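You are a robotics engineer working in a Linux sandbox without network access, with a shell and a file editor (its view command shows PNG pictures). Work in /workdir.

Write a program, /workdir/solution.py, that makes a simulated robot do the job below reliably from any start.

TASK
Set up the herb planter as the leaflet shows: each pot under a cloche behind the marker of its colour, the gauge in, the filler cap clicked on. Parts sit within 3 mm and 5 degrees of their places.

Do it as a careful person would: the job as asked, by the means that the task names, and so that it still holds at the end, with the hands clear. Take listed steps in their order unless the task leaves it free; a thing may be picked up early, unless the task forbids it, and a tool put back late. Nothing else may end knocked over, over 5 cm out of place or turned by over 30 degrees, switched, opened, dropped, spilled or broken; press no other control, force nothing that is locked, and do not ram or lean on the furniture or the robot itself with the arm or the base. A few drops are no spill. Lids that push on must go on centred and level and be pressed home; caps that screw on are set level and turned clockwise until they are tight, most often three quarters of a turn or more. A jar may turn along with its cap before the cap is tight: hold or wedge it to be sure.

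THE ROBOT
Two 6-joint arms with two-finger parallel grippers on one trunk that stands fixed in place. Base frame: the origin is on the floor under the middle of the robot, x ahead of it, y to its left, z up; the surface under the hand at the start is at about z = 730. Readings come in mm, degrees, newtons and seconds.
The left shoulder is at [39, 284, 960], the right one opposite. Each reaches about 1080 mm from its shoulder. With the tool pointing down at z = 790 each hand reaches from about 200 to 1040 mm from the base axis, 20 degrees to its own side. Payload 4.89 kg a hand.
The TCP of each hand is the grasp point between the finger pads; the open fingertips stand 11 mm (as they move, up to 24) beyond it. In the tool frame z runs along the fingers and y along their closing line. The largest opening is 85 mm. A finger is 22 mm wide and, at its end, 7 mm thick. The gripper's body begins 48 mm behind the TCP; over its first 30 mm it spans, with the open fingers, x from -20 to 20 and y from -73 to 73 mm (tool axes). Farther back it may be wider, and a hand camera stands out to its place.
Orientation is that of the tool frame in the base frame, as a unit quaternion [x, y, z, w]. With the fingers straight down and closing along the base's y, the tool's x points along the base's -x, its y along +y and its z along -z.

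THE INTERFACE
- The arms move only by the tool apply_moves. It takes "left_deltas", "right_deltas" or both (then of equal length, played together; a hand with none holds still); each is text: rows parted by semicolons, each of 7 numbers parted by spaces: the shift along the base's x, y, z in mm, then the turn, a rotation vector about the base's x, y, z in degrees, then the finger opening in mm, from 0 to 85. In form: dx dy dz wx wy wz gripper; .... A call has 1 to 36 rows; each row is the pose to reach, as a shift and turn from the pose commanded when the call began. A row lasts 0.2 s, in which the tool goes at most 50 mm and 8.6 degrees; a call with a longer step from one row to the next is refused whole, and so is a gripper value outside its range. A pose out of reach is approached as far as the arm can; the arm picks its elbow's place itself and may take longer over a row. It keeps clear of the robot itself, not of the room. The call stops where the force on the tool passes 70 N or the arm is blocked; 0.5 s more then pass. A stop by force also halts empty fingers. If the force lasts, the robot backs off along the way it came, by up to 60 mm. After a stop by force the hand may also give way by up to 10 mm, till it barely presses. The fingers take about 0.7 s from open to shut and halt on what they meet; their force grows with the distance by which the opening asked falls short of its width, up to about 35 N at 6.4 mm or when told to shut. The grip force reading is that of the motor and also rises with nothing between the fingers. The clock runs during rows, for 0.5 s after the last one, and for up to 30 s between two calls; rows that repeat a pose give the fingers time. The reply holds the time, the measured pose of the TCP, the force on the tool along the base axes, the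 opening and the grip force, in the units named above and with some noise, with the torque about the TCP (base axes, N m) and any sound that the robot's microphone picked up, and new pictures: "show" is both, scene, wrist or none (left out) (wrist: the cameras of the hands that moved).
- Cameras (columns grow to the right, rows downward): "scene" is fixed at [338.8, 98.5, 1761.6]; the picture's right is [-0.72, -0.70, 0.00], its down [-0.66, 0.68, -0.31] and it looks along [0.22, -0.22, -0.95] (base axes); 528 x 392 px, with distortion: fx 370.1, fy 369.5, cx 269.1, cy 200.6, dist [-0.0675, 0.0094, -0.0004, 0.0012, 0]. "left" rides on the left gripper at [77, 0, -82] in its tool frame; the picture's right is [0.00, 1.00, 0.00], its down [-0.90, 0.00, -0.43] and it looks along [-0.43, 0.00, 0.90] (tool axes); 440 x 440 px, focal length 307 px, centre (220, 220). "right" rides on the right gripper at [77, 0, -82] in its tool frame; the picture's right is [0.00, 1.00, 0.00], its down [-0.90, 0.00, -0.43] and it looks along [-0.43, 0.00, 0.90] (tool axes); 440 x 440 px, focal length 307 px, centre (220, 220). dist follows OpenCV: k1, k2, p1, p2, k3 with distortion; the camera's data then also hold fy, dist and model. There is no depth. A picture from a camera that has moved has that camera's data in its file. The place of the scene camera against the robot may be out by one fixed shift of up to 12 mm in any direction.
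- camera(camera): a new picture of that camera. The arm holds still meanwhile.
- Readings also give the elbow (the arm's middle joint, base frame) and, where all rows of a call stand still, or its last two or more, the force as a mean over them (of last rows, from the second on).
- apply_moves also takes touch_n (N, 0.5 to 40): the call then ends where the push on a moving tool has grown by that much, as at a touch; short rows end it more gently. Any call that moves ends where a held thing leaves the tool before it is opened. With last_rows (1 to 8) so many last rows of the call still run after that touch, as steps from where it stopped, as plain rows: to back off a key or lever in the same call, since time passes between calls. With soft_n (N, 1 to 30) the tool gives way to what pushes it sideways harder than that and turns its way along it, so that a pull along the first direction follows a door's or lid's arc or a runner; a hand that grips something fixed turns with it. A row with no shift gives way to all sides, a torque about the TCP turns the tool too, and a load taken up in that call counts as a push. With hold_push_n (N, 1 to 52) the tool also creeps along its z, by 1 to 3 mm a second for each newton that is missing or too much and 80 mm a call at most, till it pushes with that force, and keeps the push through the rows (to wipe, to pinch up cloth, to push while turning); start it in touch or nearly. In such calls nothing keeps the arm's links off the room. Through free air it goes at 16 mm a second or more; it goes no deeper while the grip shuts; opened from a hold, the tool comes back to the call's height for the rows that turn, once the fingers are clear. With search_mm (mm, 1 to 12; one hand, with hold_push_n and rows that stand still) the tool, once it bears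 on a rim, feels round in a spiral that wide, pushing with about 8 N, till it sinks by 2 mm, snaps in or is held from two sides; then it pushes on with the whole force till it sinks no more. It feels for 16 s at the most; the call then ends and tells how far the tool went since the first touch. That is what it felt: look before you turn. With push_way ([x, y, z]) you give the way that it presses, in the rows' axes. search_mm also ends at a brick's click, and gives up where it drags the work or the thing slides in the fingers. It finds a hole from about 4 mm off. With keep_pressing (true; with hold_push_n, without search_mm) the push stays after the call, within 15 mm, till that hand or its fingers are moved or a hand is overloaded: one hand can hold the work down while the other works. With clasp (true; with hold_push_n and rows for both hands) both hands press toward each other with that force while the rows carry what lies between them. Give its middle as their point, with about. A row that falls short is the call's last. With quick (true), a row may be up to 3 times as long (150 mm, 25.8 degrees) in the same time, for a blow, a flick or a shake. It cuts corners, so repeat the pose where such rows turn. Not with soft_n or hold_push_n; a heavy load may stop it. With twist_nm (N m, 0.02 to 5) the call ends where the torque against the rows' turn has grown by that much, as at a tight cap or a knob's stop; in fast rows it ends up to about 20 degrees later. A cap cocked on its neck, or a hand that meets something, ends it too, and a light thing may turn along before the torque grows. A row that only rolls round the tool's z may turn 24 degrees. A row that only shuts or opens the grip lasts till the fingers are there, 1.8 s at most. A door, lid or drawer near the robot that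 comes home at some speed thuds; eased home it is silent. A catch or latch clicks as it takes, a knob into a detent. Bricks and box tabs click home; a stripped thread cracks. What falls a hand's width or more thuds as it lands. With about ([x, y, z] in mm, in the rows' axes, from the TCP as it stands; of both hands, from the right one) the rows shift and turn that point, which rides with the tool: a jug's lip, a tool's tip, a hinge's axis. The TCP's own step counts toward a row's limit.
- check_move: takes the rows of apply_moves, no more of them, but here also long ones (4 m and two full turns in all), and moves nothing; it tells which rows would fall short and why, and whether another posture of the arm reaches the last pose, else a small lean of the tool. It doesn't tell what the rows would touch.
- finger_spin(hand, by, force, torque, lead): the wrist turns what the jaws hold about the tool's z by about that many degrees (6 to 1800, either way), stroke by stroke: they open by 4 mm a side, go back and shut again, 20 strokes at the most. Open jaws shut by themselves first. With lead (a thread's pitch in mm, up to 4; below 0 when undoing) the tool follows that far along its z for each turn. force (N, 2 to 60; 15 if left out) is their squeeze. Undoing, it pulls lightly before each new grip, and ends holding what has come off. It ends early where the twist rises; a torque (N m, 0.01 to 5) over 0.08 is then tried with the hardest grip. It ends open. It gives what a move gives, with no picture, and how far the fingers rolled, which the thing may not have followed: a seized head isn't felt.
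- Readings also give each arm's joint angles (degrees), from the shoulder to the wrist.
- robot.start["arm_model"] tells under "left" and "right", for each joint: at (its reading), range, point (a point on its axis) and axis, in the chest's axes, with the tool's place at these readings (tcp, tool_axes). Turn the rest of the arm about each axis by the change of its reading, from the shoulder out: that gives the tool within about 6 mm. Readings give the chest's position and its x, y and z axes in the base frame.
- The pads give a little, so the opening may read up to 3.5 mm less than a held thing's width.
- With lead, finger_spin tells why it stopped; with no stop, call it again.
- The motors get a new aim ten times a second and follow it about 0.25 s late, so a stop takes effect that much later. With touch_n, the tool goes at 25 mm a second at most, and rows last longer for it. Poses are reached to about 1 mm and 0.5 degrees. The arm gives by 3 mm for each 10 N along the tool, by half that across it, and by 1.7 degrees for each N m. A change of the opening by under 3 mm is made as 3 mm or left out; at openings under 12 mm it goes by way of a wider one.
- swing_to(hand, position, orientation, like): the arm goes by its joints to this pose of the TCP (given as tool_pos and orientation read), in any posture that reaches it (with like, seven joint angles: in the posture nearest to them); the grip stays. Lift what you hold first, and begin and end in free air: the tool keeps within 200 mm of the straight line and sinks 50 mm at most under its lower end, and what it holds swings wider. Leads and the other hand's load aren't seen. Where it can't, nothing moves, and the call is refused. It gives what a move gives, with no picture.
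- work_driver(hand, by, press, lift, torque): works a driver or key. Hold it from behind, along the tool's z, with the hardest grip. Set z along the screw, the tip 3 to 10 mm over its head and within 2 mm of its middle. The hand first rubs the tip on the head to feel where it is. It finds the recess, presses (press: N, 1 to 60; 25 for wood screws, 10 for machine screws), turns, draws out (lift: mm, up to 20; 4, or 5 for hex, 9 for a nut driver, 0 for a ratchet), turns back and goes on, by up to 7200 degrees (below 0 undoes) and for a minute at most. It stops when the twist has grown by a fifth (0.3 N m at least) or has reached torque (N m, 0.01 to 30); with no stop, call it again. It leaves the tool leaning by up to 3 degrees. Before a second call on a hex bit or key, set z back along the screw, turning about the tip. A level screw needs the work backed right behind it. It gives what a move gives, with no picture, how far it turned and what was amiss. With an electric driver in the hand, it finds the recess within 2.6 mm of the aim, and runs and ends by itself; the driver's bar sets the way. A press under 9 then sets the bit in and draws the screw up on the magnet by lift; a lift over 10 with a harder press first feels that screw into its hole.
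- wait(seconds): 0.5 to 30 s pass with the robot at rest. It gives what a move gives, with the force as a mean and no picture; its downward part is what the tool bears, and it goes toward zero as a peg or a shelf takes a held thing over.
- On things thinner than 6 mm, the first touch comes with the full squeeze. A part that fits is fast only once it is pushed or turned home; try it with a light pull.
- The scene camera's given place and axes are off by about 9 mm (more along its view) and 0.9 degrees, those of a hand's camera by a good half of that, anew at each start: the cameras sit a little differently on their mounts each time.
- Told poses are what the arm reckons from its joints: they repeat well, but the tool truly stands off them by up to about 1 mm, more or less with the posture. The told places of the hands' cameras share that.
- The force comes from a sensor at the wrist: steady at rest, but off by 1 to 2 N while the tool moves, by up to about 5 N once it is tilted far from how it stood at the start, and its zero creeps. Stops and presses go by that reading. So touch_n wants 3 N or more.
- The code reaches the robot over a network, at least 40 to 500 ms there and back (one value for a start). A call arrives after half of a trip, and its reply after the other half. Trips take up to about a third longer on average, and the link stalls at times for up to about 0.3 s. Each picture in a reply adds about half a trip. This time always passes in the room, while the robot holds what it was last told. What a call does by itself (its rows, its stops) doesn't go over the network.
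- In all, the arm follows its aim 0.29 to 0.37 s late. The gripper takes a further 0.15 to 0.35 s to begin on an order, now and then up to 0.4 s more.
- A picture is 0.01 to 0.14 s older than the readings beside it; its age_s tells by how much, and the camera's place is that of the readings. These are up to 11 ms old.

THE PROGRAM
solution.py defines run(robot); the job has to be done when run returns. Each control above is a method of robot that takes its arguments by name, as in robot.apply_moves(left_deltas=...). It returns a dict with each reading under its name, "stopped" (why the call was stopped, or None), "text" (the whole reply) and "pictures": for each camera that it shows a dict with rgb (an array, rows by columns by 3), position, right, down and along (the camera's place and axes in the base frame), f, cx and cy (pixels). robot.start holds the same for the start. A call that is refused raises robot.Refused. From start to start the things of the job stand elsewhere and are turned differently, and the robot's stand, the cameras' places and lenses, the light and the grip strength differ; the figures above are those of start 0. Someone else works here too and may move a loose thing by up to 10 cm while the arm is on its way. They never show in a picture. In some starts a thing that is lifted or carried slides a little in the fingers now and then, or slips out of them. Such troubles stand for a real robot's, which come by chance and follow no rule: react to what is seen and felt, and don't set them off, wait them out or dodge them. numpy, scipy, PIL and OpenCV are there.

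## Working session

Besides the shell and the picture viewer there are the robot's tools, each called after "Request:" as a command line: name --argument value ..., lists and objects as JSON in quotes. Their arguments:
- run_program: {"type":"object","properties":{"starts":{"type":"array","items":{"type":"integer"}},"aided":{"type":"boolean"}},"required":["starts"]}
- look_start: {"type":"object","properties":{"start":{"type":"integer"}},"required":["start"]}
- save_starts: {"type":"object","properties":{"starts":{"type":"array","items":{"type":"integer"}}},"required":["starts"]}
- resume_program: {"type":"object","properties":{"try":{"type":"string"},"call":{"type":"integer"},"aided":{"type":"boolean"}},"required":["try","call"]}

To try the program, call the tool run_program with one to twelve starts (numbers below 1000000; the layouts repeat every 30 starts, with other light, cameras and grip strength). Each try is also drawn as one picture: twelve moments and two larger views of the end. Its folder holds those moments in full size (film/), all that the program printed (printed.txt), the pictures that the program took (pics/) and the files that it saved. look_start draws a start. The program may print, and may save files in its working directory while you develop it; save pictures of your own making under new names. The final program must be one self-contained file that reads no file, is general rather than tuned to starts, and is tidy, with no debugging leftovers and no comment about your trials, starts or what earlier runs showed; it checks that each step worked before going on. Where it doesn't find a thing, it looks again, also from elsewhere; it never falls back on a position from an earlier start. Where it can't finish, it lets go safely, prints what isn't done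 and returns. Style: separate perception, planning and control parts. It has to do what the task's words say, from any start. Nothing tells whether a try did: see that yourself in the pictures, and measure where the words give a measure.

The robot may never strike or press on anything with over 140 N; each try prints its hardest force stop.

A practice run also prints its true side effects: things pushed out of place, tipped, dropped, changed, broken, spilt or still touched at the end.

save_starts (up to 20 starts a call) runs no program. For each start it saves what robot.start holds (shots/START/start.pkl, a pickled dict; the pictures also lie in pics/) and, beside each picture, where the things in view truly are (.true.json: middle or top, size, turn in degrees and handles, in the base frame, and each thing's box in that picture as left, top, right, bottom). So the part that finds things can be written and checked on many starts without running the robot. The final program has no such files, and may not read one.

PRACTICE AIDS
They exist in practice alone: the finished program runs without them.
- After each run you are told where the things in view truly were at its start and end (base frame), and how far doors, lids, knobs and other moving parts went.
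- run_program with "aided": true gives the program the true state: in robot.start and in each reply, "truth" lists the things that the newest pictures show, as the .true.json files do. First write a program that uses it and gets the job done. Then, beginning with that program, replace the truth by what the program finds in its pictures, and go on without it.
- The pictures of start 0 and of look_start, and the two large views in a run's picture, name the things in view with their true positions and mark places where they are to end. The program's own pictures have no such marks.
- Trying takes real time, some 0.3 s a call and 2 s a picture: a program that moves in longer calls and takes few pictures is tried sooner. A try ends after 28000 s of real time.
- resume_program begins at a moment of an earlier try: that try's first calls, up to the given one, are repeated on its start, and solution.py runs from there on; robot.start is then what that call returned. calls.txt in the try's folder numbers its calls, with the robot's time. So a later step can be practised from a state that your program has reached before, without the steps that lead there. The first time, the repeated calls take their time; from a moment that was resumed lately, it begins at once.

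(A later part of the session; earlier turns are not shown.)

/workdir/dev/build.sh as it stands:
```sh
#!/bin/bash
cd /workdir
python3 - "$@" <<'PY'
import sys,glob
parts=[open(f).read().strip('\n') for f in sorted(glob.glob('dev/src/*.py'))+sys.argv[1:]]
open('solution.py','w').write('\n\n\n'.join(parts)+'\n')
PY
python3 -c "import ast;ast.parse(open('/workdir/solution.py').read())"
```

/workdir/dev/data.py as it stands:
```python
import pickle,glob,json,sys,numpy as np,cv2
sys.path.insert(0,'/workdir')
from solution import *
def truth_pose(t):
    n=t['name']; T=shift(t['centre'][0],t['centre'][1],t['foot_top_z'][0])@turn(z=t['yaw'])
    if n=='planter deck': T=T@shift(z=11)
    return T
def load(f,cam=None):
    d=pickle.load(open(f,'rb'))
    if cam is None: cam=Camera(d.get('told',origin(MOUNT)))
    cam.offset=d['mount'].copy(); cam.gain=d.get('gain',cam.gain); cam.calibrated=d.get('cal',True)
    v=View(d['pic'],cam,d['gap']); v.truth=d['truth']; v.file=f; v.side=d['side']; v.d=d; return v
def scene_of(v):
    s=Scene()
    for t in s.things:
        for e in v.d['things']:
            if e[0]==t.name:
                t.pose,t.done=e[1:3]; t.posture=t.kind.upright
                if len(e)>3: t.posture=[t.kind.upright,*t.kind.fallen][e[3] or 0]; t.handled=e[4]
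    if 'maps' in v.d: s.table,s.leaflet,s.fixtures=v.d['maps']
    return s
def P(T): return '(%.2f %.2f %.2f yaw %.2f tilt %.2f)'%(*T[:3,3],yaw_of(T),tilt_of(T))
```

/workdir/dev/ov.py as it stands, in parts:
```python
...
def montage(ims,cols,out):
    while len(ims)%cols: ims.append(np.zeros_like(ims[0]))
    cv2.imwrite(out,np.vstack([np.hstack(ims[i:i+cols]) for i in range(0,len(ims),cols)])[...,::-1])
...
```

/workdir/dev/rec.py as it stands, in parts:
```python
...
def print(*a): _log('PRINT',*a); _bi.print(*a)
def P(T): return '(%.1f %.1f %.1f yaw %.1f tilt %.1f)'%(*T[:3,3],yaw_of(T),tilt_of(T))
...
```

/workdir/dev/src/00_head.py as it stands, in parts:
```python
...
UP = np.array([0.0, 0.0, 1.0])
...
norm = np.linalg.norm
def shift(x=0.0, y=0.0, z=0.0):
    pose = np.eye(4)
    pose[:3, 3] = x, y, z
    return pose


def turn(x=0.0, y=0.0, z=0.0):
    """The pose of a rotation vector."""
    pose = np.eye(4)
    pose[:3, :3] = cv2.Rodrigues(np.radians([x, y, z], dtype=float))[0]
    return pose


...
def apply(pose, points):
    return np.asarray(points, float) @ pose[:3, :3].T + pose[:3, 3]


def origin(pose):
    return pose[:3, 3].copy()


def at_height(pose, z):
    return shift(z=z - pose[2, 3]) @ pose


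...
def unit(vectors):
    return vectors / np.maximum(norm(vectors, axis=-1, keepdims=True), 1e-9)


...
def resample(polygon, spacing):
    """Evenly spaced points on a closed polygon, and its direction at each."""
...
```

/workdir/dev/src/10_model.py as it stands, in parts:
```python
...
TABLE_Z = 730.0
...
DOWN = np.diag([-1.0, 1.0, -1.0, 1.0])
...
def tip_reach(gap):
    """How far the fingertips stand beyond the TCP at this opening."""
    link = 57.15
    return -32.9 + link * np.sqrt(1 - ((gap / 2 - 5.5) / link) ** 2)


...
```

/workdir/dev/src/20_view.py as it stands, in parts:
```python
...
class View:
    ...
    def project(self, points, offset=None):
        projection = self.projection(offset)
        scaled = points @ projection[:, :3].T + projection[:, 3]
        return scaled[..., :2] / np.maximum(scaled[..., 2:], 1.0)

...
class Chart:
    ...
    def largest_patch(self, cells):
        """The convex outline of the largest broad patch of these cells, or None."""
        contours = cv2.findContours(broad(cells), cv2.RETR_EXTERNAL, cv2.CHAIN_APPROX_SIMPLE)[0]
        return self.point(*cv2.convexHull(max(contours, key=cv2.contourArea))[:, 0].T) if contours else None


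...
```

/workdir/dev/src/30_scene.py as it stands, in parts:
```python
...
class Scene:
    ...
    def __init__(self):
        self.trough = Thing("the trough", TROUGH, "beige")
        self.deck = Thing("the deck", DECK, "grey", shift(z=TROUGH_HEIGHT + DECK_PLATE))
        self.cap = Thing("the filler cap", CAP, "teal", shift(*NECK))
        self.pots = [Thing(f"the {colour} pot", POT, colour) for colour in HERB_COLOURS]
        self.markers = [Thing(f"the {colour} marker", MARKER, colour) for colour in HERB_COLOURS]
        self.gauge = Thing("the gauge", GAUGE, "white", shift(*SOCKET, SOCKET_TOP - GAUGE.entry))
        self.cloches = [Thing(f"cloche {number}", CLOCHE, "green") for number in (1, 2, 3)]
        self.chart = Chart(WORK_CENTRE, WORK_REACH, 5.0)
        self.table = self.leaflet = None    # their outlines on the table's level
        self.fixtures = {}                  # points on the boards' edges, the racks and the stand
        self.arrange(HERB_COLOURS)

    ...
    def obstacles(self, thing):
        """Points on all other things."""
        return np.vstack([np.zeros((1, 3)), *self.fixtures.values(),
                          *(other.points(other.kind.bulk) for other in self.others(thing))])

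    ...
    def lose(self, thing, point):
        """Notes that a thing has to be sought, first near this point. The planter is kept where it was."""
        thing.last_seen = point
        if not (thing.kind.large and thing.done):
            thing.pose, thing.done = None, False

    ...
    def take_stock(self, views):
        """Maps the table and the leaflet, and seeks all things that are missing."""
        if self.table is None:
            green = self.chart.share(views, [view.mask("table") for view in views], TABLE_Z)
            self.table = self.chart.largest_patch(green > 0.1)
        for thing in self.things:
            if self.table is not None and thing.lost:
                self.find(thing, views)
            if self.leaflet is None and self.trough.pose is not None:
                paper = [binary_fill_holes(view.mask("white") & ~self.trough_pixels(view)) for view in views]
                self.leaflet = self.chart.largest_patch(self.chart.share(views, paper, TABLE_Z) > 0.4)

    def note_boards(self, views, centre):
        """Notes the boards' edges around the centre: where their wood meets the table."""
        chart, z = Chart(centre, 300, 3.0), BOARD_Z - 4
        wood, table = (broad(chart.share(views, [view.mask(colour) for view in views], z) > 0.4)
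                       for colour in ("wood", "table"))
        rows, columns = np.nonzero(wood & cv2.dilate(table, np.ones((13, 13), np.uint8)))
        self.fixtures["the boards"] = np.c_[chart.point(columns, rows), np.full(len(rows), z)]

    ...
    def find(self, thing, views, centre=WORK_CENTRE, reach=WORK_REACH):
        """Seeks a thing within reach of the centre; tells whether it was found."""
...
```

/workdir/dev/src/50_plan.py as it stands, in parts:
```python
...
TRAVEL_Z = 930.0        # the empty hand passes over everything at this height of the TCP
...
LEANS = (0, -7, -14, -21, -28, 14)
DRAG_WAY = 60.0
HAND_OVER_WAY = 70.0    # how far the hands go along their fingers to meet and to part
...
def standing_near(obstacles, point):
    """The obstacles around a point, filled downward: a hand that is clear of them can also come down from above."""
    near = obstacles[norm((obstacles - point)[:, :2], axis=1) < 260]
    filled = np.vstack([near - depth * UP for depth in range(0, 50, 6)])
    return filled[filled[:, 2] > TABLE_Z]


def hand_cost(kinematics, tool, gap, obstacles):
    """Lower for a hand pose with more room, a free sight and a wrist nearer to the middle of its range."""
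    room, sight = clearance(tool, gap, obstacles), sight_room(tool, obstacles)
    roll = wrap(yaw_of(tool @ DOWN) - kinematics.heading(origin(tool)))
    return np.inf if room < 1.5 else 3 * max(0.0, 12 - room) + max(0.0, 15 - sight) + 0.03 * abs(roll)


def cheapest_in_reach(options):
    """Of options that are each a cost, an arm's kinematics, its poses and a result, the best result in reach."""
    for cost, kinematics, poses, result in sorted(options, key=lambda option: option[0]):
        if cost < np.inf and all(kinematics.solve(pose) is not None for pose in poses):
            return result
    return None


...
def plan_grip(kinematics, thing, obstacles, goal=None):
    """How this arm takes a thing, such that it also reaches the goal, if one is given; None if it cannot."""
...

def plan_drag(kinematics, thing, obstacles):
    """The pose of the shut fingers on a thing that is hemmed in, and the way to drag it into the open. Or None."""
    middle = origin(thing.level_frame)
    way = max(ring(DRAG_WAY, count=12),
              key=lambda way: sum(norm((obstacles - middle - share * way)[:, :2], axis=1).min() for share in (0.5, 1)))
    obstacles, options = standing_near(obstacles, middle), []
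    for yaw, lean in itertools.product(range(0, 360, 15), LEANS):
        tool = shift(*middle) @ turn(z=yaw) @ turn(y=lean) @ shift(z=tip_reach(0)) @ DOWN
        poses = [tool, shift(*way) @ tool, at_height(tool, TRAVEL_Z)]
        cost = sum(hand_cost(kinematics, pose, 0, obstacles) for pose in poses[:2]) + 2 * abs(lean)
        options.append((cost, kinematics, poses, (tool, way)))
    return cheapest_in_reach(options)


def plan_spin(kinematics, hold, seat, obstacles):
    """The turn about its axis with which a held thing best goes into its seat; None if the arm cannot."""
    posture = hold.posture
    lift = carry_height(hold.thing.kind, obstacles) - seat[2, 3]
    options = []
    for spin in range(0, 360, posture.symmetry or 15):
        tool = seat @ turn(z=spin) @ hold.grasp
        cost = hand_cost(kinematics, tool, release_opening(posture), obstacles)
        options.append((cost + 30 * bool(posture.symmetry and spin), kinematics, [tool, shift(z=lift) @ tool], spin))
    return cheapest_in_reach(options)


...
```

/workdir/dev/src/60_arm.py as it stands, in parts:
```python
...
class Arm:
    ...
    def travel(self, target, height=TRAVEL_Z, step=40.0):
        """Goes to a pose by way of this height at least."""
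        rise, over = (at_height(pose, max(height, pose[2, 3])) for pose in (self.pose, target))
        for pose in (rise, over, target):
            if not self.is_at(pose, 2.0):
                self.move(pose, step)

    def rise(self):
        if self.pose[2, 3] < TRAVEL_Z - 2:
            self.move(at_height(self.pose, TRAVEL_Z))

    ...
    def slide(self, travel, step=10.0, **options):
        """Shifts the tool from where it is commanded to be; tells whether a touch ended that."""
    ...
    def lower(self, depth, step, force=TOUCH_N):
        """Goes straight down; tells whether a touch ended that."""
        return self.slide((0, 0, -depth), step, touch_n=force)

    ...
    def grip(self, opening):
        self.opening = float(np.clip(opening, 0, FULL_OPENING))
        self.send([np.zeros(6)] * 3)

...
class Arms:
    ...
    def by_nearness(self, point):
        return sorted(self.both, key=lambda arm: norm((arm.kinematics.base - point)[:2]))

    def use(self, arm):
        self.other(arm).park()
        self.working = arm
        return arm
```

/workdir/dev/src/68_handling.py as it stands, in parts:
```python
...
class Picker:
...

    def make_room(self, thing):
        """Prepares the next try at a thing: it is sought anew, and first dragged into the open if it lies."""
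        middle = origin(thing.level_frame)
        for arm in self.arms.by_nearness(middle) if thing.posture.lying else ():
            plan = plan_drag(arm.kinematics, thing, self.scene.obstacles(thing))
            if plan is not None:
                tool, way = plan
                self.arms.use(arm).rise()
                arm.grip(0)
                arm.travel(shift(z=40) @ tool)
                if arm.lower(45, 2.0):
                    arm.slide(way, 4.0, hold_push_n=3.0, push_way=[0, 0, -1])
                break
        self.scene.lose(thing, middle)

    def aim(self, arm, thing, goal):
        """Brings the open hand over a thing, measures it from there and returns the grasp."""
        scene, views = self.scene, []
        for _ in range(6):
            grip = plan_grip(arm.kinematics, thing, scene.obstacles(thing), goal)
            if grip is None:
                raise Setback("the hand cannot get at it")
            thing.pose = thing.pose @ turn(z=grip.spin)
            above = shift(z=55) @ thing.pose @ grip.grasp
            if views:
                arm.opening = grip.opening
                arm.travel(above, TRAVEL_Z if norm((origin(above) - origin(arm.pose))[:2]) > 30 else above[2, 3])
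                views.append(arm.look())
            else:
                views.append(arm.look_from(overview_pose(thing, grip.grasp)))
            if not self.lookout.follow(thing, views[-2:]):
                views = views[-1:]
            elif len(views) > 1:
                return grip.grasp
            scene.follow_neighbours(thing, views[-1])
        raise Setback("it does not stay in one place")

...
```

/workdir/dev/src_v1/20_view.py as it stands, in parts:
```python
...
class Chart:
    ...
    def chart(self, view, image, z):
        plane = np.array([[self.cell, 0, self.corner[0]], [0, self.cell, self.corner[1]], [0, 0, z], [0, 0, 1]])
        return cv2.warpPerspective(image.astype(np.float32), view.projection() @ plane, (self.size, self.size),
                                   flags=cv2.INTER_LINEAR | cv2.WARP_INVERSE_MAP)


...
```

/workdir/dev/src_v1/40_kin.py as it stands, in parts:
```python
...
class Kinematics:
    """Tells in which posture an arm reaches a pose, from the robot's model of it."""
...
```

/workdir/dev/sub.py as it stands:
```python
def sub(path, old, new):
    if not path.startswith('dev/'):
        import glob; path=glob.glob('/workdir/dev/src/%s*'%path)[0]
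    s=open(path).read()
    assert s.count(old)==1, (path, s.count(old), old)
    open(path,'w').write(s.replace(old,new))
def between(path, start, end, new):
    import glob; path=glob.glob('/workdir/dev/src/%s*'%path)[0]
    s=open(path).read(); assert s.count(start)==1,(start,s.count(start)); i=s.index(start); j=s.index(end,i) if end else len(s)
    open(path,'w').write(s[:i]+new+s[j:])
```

View /tmp/a.png

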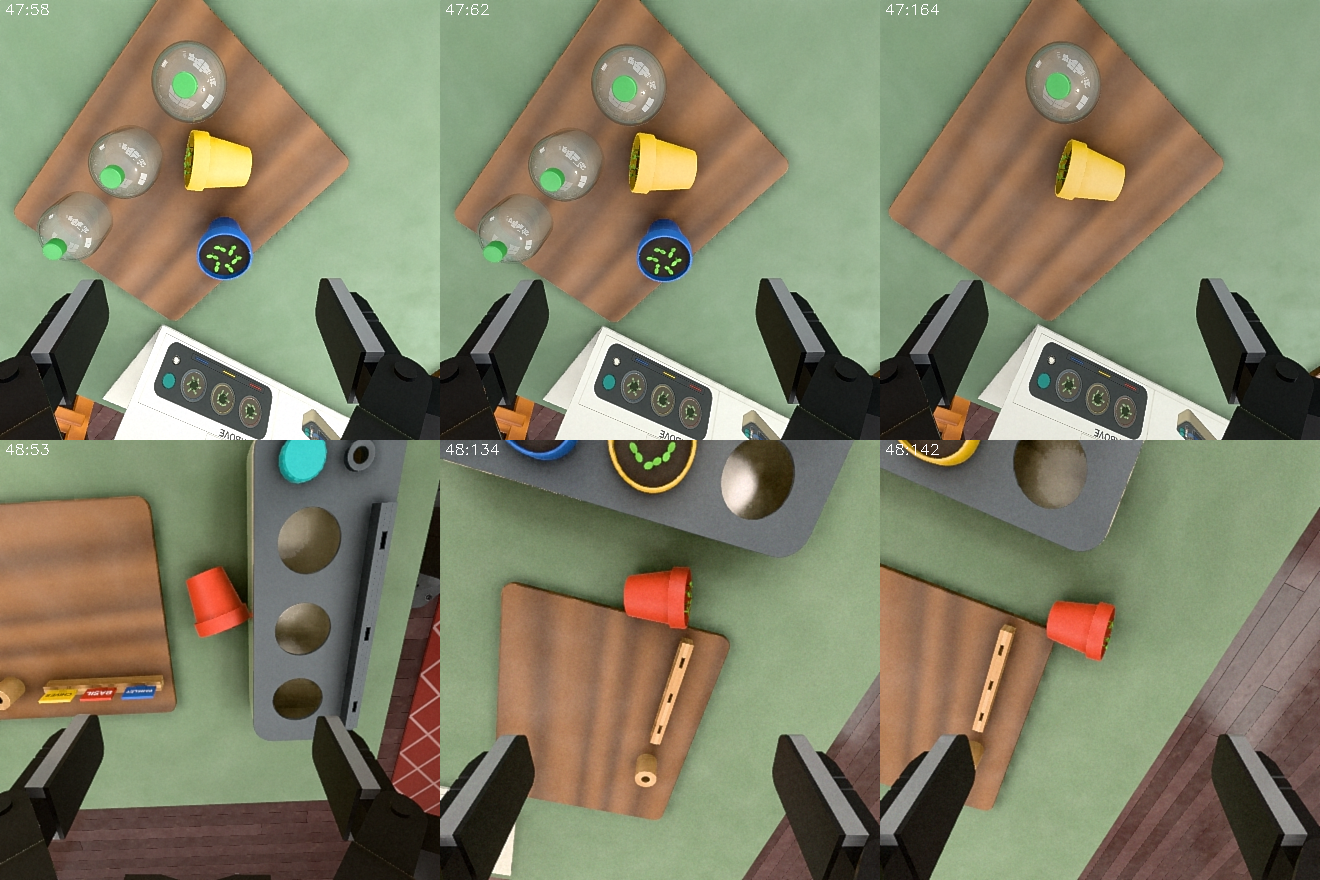

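```bash
cd /workdir && python - <<'E'
import sys; sys.path.insert(0,'dev')
from sub import *
sub('50',"DRAG_WAY = 60.0","SHOVE_WAY = 70.0")
between('50','def plan_drag(','def plan_spin(','''def plan_shove(kinematics, thing, obstacles):
    """The pose of the shut fingers at a thing that is hemmed in, and the way to shove it into the open. Or None.

    The fingertips go behind the thing where there is room, and else onto its back.
    """
    points = thing.points(thing.kind.bulk)
    middle, near, options = points.mean(0), standing_near(obstacles, points.mean(0)), []
    for heading in range(0, 360, 30):
        way = apply(turn(z=heading), (SHOVE_WAY, 0, 0))
        room = sum(norm((near - middle - share * way)[:, :2], axis=1).min(initial=90) for share in (0.5, 1))
        behind, top = ((middle - points) @ unit(way)).max() + 12, points[:, 2].max() - middle[2]
        for share, yaw, lean in itertools.product((1, 0.6, 0.3), (0, 90, 180, 270), (0, -21, 21)):
            tips = middle - share * behind * unit(way) + (1 - share ** 2) * top * UP
            tool = shift(*tips) @ turn(z=heading + yaw) @ turn(y=lean) @ shift(z=tip_reach(0)) @ DOWN
            poses = [tool, shift(*way) @ tool, at_height(tool, TRAVEL_Z)]
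            cost = sum(hand_cost(kinematics, pose, 0, near) for pose in poses[:2]) / 2
            options.append((cost + 0.5 * abs(lean) - 30 * share - room, kinematics, poses, (tool, way)))
    return cheapest_in_reach(options)


''')
between('68','    def make_room(','    def aim(','''    def make_room(self, thing):
        """Prepares the next try at a thing: it is sought anew, and first shoved into the open if it lies."""
        middle = origin(thing.level_frame)
        for arm in self.arms.by_nearness(middle) if thing.posture.lying else ():
            plan = plan_shove(arm.kinematics, thing, self.scene.obstacles(thing))
            if plan is not None:
                tool, way = plan
                self.arms.use(arm).rise()
                arm.grip(0)
                arm.travel(shift(z=50) @ tool)
                arm.lower(53, 2.0)
                arm.slide(-UP)
                arm.slide(way, 4.0, touch_n=12.0)
                break
        self.scene.lose(thing, middle)

''')
sub('30','''        self.fixtures = {}                  # points on the boards' edges, the racks and the stand
''','''        self.fixtures = {}                  # points on what stays in place: edges, racks and the stand
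''')
sub('30','''                self.leaflet = self.chart.largest_patch(self.chart.share(views, paper, TABLE_Z) > 0.4)
''','''                self.leaflet = self.chart.largest_patch(self.chart.share(views, paper, TABLE_Z) > 0.4)
        for name, outline in (("the table", self.table), ("the leaflet", self.leaflet)):
            if outline is not None:
                self.fixtures[name] = resample(np.c_[outline, np.full(len(outline), TABLE_Z + 1)], 10.0)[0]
''')
E
dev/build.sh; cat > dev/t_shove.py <<'E'
import sys,time; sys.path.insert(0,'/workdir/dev')
from ov import *
st=pickle.load(open(glob.glob('/workdir/shots/*/start.pkl')[0],'rb')); K={s:Kinematics(st,s) for s in ('left','right')}; ims=[]
for a in sys.argv[1:]:
    run,name,ns=a.split(':'); vs=[load('/workdir/runs/%s/v%03d.pkl'%(run,int(n))) for n in ns.split(',')]; s=scene_of(vs[-1]); th=[t for t in s.things if name in t.name][0]
    c=np.r_[origin(vs[-1].tool)[:2],730]; s.note_boards(vs,c); th.handled=True
    print(a,s.find(th,vs,c,250),P(th.pose)); k=K[vs[-1].side]; ob=s.obstacles(th); t=time.time(); plan=plan_shove(k,th,ob)
    tool,way=plan; tip=apply(tool,(0,0,tip_reach(0))); mid=th.points(th.kind.bulk).mean(0)
    print('  %.1fs'%(time.time()-t),'tip-mid',(tip-mid).round(),'way',way.round(),P(tool@DOWN),'grip now',plan_grip(k,th,ob) is not None,
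        'after',[plan_grip(k,replace(th,pose=shift(*(f*way))@th.pose),ob) is not None for f in (0.3,0.6,0.9)])
    v=vs[-1]; im=np.ascontiguousarray(v.raw).copy(); p=v.project(np.array([tip,tip+way])).astype(int); cv2.arrowedLine(im,tuple(map(int,p[0])),tuple(map(int,p[1])),(255,0,255),2); ims.append(im)
montage(ims,3,'/tmp/a.png')
E
grep -n "PRINT the blue marker" -B30 runs/019_start3/log.txt | grep "look v" | sed -n '6,14p' | cut -c1-80; python dev/t_shove.py "022_start47:yellow pot:57,58" "022_start47:yellow pot:61,62" "022_start48:red pot:52,53" "022_start48:red pot:133,134" "022_start48:red pot:141,142" "021_start19:blue marker:83,84"
```

```text
422-[463 861s] look v106 left (458.0 -5.1 929.8 yaw 90.6 tilt 0.5) gap 85.0
427-[467 869s] look v107 left (678.5 296.2 890.1 yaw -55.4 tilt 0.1) gap 85.0
429-[469 872s] look v108 left (678.6 296.2 838.2 yaw -2.2 tilt 0.1) gap 27.3
431-[475 881s] look v109 left (678.6 296.1 782.9 yaw -1.3 tilt 0.4) gap 27.3
433-[477 883s] look v110 left (678.6 296.1 782.9 yaw -1.3 tilt 0.4) gap 2.7
438-[496 930s] look v112 right (501.0 -260.8 970.0 yaw 70.0 tilt 0.3) gap 85.0
461-[499 938s] look v113 right (500.1 -213.4 889.6 yaw 35.2 tilt 0.3) gap 85.0
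463-[501 941s] look v114 right (500.0 -213.7 820.8 yaw 88.7 tilt 0.3) gap 26.9
465-[507 950s] look v115 right (500.1 -213.5 764.9 yaw 89.7 tilt 0.4) gap 26.9
022_start47:yellow pot:57,58 True (664.87 -556.69 758.58 yaw 24.59 tilt 78.00)
  2.6s tip-mid [  9. -16.  19.] way [-35.  61.   0.] (691.64 -610.96 810.70 yaw 30.00 tilt 0.00) grip now False after [False, True, True]
022_start47:yellow pot:61,62 True (662.29 -552.33 758.58 yaw 24.25 tilt 78.00)
  2.5s tip-mid [  9. -16.  19.] way [-35.  61.   0.] (688.86 -606.74 810.70 yaw 30.00 tilt 0.00) grip now False after [True, True, True]
022_start48:red pot:52,53 True (598.49 -49.18 748.58 yaw -160.27 tilt 78.00)
  2.1s tip-mid [ 0. 35.  0.] way [ -0. -70.   0.] (584.37 25.27 781.45 yaw 180.00 tilt 0.00) grip now False after [False, False, False]
022_start48:red pot:133,134 True (624.68 3.75 748.58 yaw -164.03 tilt 78.00)
  2.6s tip-mid [ 20. -35.   0.] way [-35.  61.   0.] (633.44 8.87 781.45 yaw 30.00 tilt 0.00) grip now False after [False, False, True]
022_start48:red pot:141,142 True (628.40 110.32 748.58 yaw -168.17 tilt 78.00)
  1.4s tip-mid [  0. -40.   0.] way [ 0. 70.  0.] (619.82 111.13 781.45 yaw -0.00 tilt 0.00) grip now True after [True, True, True]
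021_start19:blue marker:83,84 True (601.10 34.41 731.50 yaw 70.23 tilt 90.00)
  3.9s tip-mid [  0. -31.   0.] way [ 0. 70.  0.] (627.92 -6.11 755.48 yaw 180.00 tilt 0.00) grip now False after [False, False, False]
```

View /tmp/a.png

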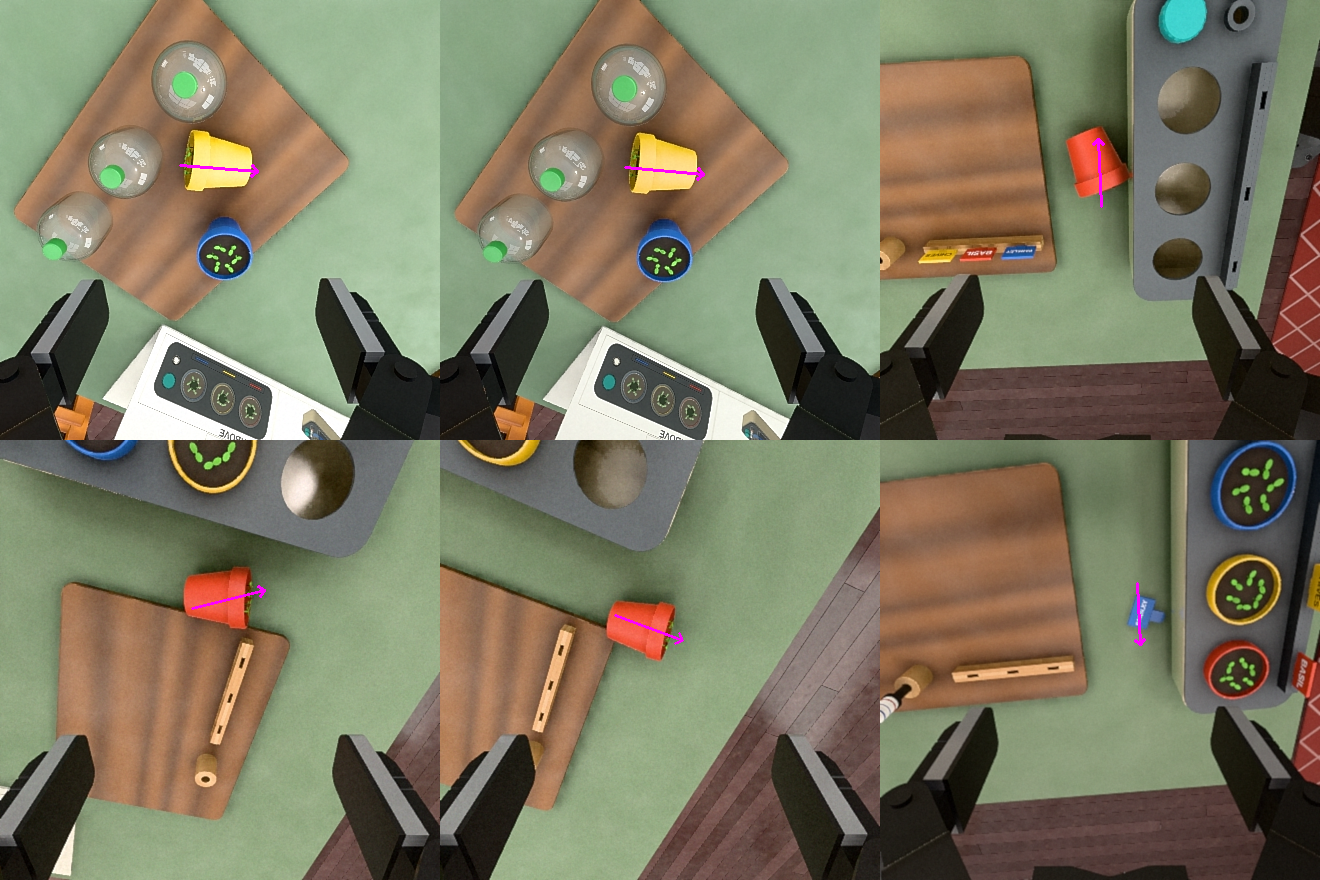

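```bash
cd /workdir && wc -l dev/src/*.py solution.py && cat dev/src/00_head.py dev/src/10_model.py
```

```text
   144 dev/src/00_head.py
   196 dev/src/10_model.py
   240 dev/src/20_view.py
   288 dev/src/25_fit.py
   322 dev/src/30_scene.py
    56 dev/src/40_kin.py
   245 dev/src/50_plan.py
   159 dev/src/60_arm.py
    94 dev/src/65_lookout.py
   250 dev/src/68_handling.py
   159 dev/src/70_job.py
  2173 solution.py
  4326 total
"""Sets up the herb planter in the order of its leaflet.

The trough is drawn to a free place that both arms reach. The deck, the filler
cap, the pots, the markers, the gauge and the cloches then go on one by one.
Each part is measured with a hand camera where it stands, again in the fingers
and once more at its place. Lengths are in mm, angles in degrees, forces in N;
a pose is a 4 x 4 matrix.
"""
import itertools
from dataclasses import dataclass, field, replace
from functools import cached_property

import cv2
import numpy as np
from scipy.ndimage import binary_fill_holes, gaussian_filter1d
from scipy.optimize import least_squares
from scipy.spatial import ConvexHull
from scipy.spatial.transform import Rotation


# =============================================================================
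# Geometry
# =============================================================================

UP = np.array([0.0, 0.0, 1.0])
inv = np.linalg.inv
norm = np.linalg.norm


def shift(x=0.0, y=0.0, z=0.0):
    pose = np.eye(4)
    pose[:3, 3] = x, y, z
    return pose


def turn(x=0.0, y=0.0, z=0.0):
    """The pose of a rotation vector."""
    pose = np.eye(4)
    pose[:3, :3] = cv2.Rodrigues(np.radians([x, y, z], dtype=float))[0]
    return pose


def nudge(six):
    """The pose of a shift followed by a rotation vector."""
    pose = turn(*six[3:])
    pose[:3, 3] = six[:3]
    return pose


def rotvec(pose):
    return Rotation.from_matrix(pose[:3, :3]).as_rotvec(degrees=True)


def apply(pose, points):
    return np.asarray(points, float) @ pose[:3, :3].T + pose[:3, 3]


def origin(pose):
    return pose[:3, 3].copy()


def at_height(pose, z):
    return shift(z=z - pose[2, 3]) @ pose


def distance(pose, other):
    return norm(origin(pose) - origin(other))


def yaw_of(pose):
    return np.degrees(np.arctan2(pose[1, 0], pose[0, 0]))


def tilt_of(pose):
    return np.degrees(np.arccos(np.clip(pose[2, 2], -1, 1)))


def wrap(angle, period=360.0):
    return (angle + period / 2) % period - period / 2


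def unit(vectors):
    return vectors / np.maximum(norm(vectors, axis=-1, keepdims=True), 1e-9)


def ring(radius, z=0.0, centre=(0.0, 0.0), count=48):
    angle = np.arange(count) * 2 * np.pi / count
    return np.c_[centre[0] + radius * np.cos(angle), centre[1] + radius * np.sin(angle), np.full(count, z)]


def mirrored(half, z=0.0):
    """A level polygon that is symmetric about the x axis, from its corners on one side."""
    outline = np.vstack([half, np.multiply(half[::-1], [1, -1])])
    return np.c_[outline, np.full(len(outline), z)]


def rectangle(x, y, z=0.0):
    """A level rectangle, from its two ranges."""
    return np.array([(x[0], y[0], z), (x[1], y[0], z), (x[1], y[1], z), (x[0], y[1], z)], float)


def rounded_rectangle(half_x, half_y, radius, z=0.0):
    angle = np.radians(np.linspace(0, 90, 7))
    arc = np.c_[half_x - radius + radius * np.cos(angle), half_y - radius + radius * np.sin(angle)]
    outline = np.vstack([arc, arc[::-1] * [-1, 1], -arc, arc[::-1] * [1, -1]])
    return np.c_[outline, np.full(len(outline), z)]


def resample(polygon, spacing):
    """Evenly spaced points on a closed polygon, and its direction at each."""
    closed = np.vstack([polygon, polygon[:1]])
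    steps = np.diff(closed, axis=0)
    lengths = norm(steps, axis=1)
    ends = np.cumsum(lengths)
    count = max(8, int(ends[-1] / spacing))
    along = (np.arange(count) + 0.5) * ends[-1] / count
    side = np.searchsorted(ends, along)
    share = 1 - (ends[side] - along) / lengths[side]
    return closed[side] + share[:, None] * steps[side], unit(steps[side])


class Solid:
    """The convex solid that some outlines span."""

    def __init__(self, *outlines):
        self.corners = np.vstack(outlines)
        self.faces = np.unique(ConvexHull(self.corners).equations.round(3), axis=0)

    def hides(self, eye, points, margin):
        """Which points lie behind the solid, or within `margin` of being so."""
        rate = (points - eye) @ self.faces[:, :3].T
        crossing = (margin - self.faces[:, 3] - self.faces[:, :3] @ eye) / np.where(rate == 0, 1e-9, rate)
        enter = np.where(rate < 0, crossing, 0.0).max(1)
        leave = np.where(rate >= 0, crossing, 1.0).min(1)
        return enter < np.minimum(leave, 1.0)


def lathe(*profile, centre=(0.0, 0.0)):
    """A round solid, from pairs of radius and height."""
    return Solid(*(ring(radius, z, centre) for radius, z in profile))


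def box(x, y, z):
    return Solid(rectangle(x, y, z[0]), rectangle(x, y, z[1]))
# =============================================================================
# The kit and the hand, by their dimensions
# =============================================================================

TABLE_Z = 730.0
BOARD_Z = TABLE_Z + 10.0
HERB_COLOURS = ("red", "yellow", "blue")

# A part's frame lies in the middle of its foot. The deck's lies in the middle
# of its top face, with the filler neck toward +x and the rail toward -y.
HALF_LENGTH, HALF_WIDTH, CORNER = 145.0, 55.0, 22.0
TROUGH_HEIGHT, TROUGH_WALL = 58.0, 6.0
DECK_PLATE, DECK_LIP = 4.0, 7.0
HOLE_X, HOLE_Y, HOLE_RADIUS = (-92.0, -16.0, 60.0), 10.0, 25.5
NECK, NECK_TOP, CAP_TOP = (117.0, 22.0), 12.0, 16.6
SOCKET, SOCKET_TOP = (117.0, -20.0), 8.0
RAIL_X, RAIL_Y, RAIL_TOP = (-118.0, 86.0), -42.0, 16.0


def planter_outline(z):
    return rounded_rectangle(HALF_LENGTH, HALF_WIDTH, CORNER, z)


def rail_outline(z):
    return rectangle(RAIL_X, (RAIL_Y - 6.0, RAIL_Y + 6.0), z)


def on_its_side(middle, slope=0.0):
    """The frame of a part that lies along x, with this point of its axis at the origin."""
    return turn(y=90 - slope) @ turn(z=90) @ shift(z=-middle)


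def upside_down(height):
    return shift(z=height) @ turn(x=180)


@dataclass(eq=False)
class Posture:
    """A way in which a part rests, described in a level frame."""
    section: list       # outlines of the level cut by which it is sought from above
    symmetry: float     # the turn after which it looks the same; 0 for any turn
    grip: tuple         # where the fingertips go; they close along y
    width: float        # what then lies between them
    rest: float = 0.0   # the level frame's height over the ground
    frame: np.ndarray = field(default_factory=shift)    # the part's own frame
    on_edge: bool = False                               # whether it has to be pushed flat before it is taken
    slack: tuple = (0,)                                 # shifts along x from which fits begin, lest they miss its ends

    @property
    def lying(self):
        return abs(self.frame[2, 2]) < 0.9


def marker_on_edge(slant, rest, span):
    """The posture of a marker that has toppled in its own plane; the level frame lies in the middle of its plate."""
    return Posture([rectangle(span, (-2.5, 2.5))], 360, (0, 0, 11 - rest), 3, rest,
                   frame=turn(y=slant) @ shift(z=-26), on_edge=True)


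@dataclass(eq=False)
class Kind:
    """A sort of part: how it looks, what room it takes and how it is handled."""
    pieces: list        # solids in the part's own colour; the first still shows when the part is in
    bulk: list          # outlines that a hand has to keep clear of
    entry: float        # its height over its seat when it starts to go in
    upright: Posture
    fallen: tuple = ()  # the postures in which it may rest after a fall, the nearest to upright first
    holder: tuple = ()  # outlines of the rack or stand in which it waits
    black: tuple = ()   # its black solids
    marks: tuple = ()   # level edges within its outline, each with the cue that is bright above it
    mouth: tuple = ()   # the same for its underside, each with the cue that is bright inside it
    large: bool = False

    @property
    def postures(self):
        return [self.upright, *self.fallen]

    @property
    def solids(self):
        return [*self.pieces, *self.black]


TROUGH = Kind(
    pieces=[Solid(planter_outline(0), planter_outline(TROUGH_HEIGHT))],
    bulk=[planter_outline(TROUGH_HEIGHT), planter_outline(TROUGH_HEIGHT / 2)], entry=0, large=True,
    upright=Posture([planter_outline(TROUGH_HEIGHT)], 180, (0, TROUGH_WALL / 2 - HALF_WIDTH, 32), TROUGH_WALL))
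DECK = Kind(
    pieces=[Solid(planter_outline(-DECK_PLATE), planter_outline(0))],
    bulk=[planter_outline(0), rail_outline(RAIL_TOP), ring(11.2, NECK_TOP, NECK), ring(9.5, SOCKET_TOP, SOCKET)],
    entry=DECK_LIP, large=True,
    upright=Posture([planter_outline(0), *(ring(HOLE_RADIUS, 0, (x, HOLE_Y)) for x in HOLE_X)],
                    360, (0, RAIL_Y, 2.5), 12, rest=DECK_PLATE + DECK_LIP))
CAP = Kind(
    pieces=[lathe((14.8, 0), (14.8, 15.7), (14.0, CAP_TOP))],
    mouth=((ring(11.2, -0.6), "dark"),),
    bulk=[ring(15, CAP_TOP), ring(15, 6)], entry=NECK_TOP,
    upright=Posture([ring(14, 14)], 0, (0, 0, 3), 30),
    fallen=(Posture([rectangle((-8, 8), (-14, 14))], 360, (0, 0, -6), 30, rest=14.8, frame=on_its_side(8.3)),
            Posture([ring(14, 14)], 0, (0, 0, 3), 30, frame=upside_down(CAP_TOP))))
POT = Kind(
    pieces=[lathe((28.2, 41.7), (28.2, 54.2), (27.5, 55.8), (26, 56.4)), lathe((19.4, 0), (25, 42))],
    marks=((ring(25.9, 55.6), "dark"),),
    bulk=[ring(12, 56), ring(28, 56), ring(28, 42), ring(22, 20)], entry=42,
    upright=Posture([ring(28.5, 53), ring(24, 53)], 0, (0, 0, 44.5), 56),
    fallen=(Posture([mirrored([(24, 28), (13, 28), (-28, 19)])], 360, (19, 0, -2), 56,
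                    rest=24.4, frame=on_its_side(28, slope=12)),
            Posture([ring(26, 14)], 0, (0, 0, 4), 56, frame=upside_down(56.4))))
MARKER = Kind(
    pieces=[box((-17, 17), (-1.5, 1.5), (15, 37)),
            Solid(*(rectangle((-x, x), (-1.5, 1.5), z) for x, z in ((3.5, 0), (6, 2.5), (6, 15))))],
    bulk=[rectangle((-17, 17), (-1.5, 1.5), z) for z in (37, 20)], entry=15,
    holder=(rectangle((-26, 26), (-6, 6), 14),),
    upright=Posture([rectangle((-16, 16), (-2.5, 2.5), 27)], 180, (0, 0, 18), 3, rest=1, slack=(0, -8, 8)),
    fallen=(Posture([mirrored([(15, 17), (-7, 17), (-7, 6), (-22, 6)], 1.5)], 360, (4, 0, -1.5), 34,
                    rest=1.5, frame=on_its_side(22)),
            marker_on_edge(48, 20, (-15, 15)), marker_on_edge(90, 17, (-25, 11)), marker_on_edge(180, 11, (-16, 16))))
GAUGE = Kind(
    pieces=[lathe((7.3, 59), (7.3, 84), (6.3, 86), (4.5, 87))],
    black=(lathe((9, 55.5), (9, 59)), lathe((3.6, 0), (4.65, 1.5), (4.65, 55.5))),
    marks=tuple((ring(7.3, z), "white") for z in (59.0, 64.6, 72.8, 81.1)),
    bulk=[ring(7.5, 87), ring(7.5, 73), ring(9, 59), ring(5, 40), ring(5, 20), ring(5, 2)], entry=55.5,
    holder=(ring(13, 30), ring(13, 10)),
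    upright=Posture([ring(7.5, 80)], 0, (0, 0, 63), 14.5),
    fallen=(Posture([rectangle((-14, 14), (-7, 7))], 360, (-37, 0, -8), 9.3,
                    rest=10, frame=on_its_side(73, slope=4.4)),))
CLOCHE = Kind(
    pieces=[lathe((9, 66), (9, 75), (8.2, 76))],
    mouth=((ring(32.4), "rgb"),),
    bulk=[ring(9, 76), ring(14, 64), ring(24, 56), ring(32.5, 42), ring(32.5, 20), ring(32.5, 5)], entry=14,
    upright=Posture([ring(8.5, 73)], 0, (0, 0, 66), 18),
    fallen=(Posture([ring(7.5)], 360, (-41, 0, 20), 65, rest=10.5, frame=on_its_side(71, slope=-34)),))


@dataclass(eq=False)
class Thing:
    """One of the parts, with what is known of it."""
    name: str
    kind: Kind
    colour: str
    place: np.ndarray = None        # its seat, in the frame of the part that takes it
    pose: np.ndarray = None         # where it rests; None while it is lost or in a hand
    posture: Posture = None
    last_seen: np.ndarray = None    # the point near which a lost thing is sought first
    handled: bool = False           # whether a hand has had it, so that it may have fallen
    done: bool = False              # whether it sits in its seat

    @property
    def lost(self):
        return self.pose is None or self.last_seen is not None

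    @property
    def fallen(self):
        return self.posture in self.kind.fallen

    @property
    def level_frame(self):
        return self.pose @ inv(self.posture.frame)

    def points(self, outlines):
        return apply(self.pose, np.vstack([resample(outline, 4.0)[0] for outline in outlines]))


DOWN = np.diag([-1.0, 1.0, -1.0, 1.0])
MOUNT = shift(77.0, 0.0, -81.6) @ turn(y=-25.48) @ turn(z=90.0)
FULL_OPENING, PAD_HALF = 85.0, 11.0


def tip_reach(gap):
    """How far the fingertips stand beyond the TCP at this opening."""
    link = 57.15
    return -32.9 + link * np.sqrt(1 - ((gap / 2 - 5.5) / link) ** 2)


def finger_boxes(gap):
    """Boxes in the tool frame that hold the fingers, each as its lowest and highest corner."""
    tip, half = tip_reach(gap), gap / 2
    one_side = [((-11, half, tip - 8), (11, half + 7, tip)),
                ((-11, half, tip - 38), (11, half + 13, tip - 8)),
                ((-19.5, half + 1, tip - 56), (19.5, half + 34, tip - 35)),
                ((-19.5, min(half, 6), -95), (19.5, min(half + 46, 73), tip - 56))]
    other_side = [((low[0], -high[1], low[2]), (high[0], -low[1], high[2])) for low, high in one_side]
    return np.array(one_side + other_side, float)


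BODY_BOXES = np.array([((-20, -42, -80), (20, 42, -48)), ((-38, -38, -200), (38, 38, -72)),
                       ((-58, -22, -115), (-35, 22, -72)), ((68, -17, -112), (106, 17, -73))], float)


def hand_boxes(gap):
    return np.vstack([finger_boxes(gap), BODY_BOXES])


def hand_points(gap):
    """Points all through the hand, in the tool frame."""
    return np.vstack([list(itertools.product(*(np.linspace(low, high, int((high - low) / 6) + 2)
                                               for low, high in corners.T))) for corners in hand_boxes(gap)])
```

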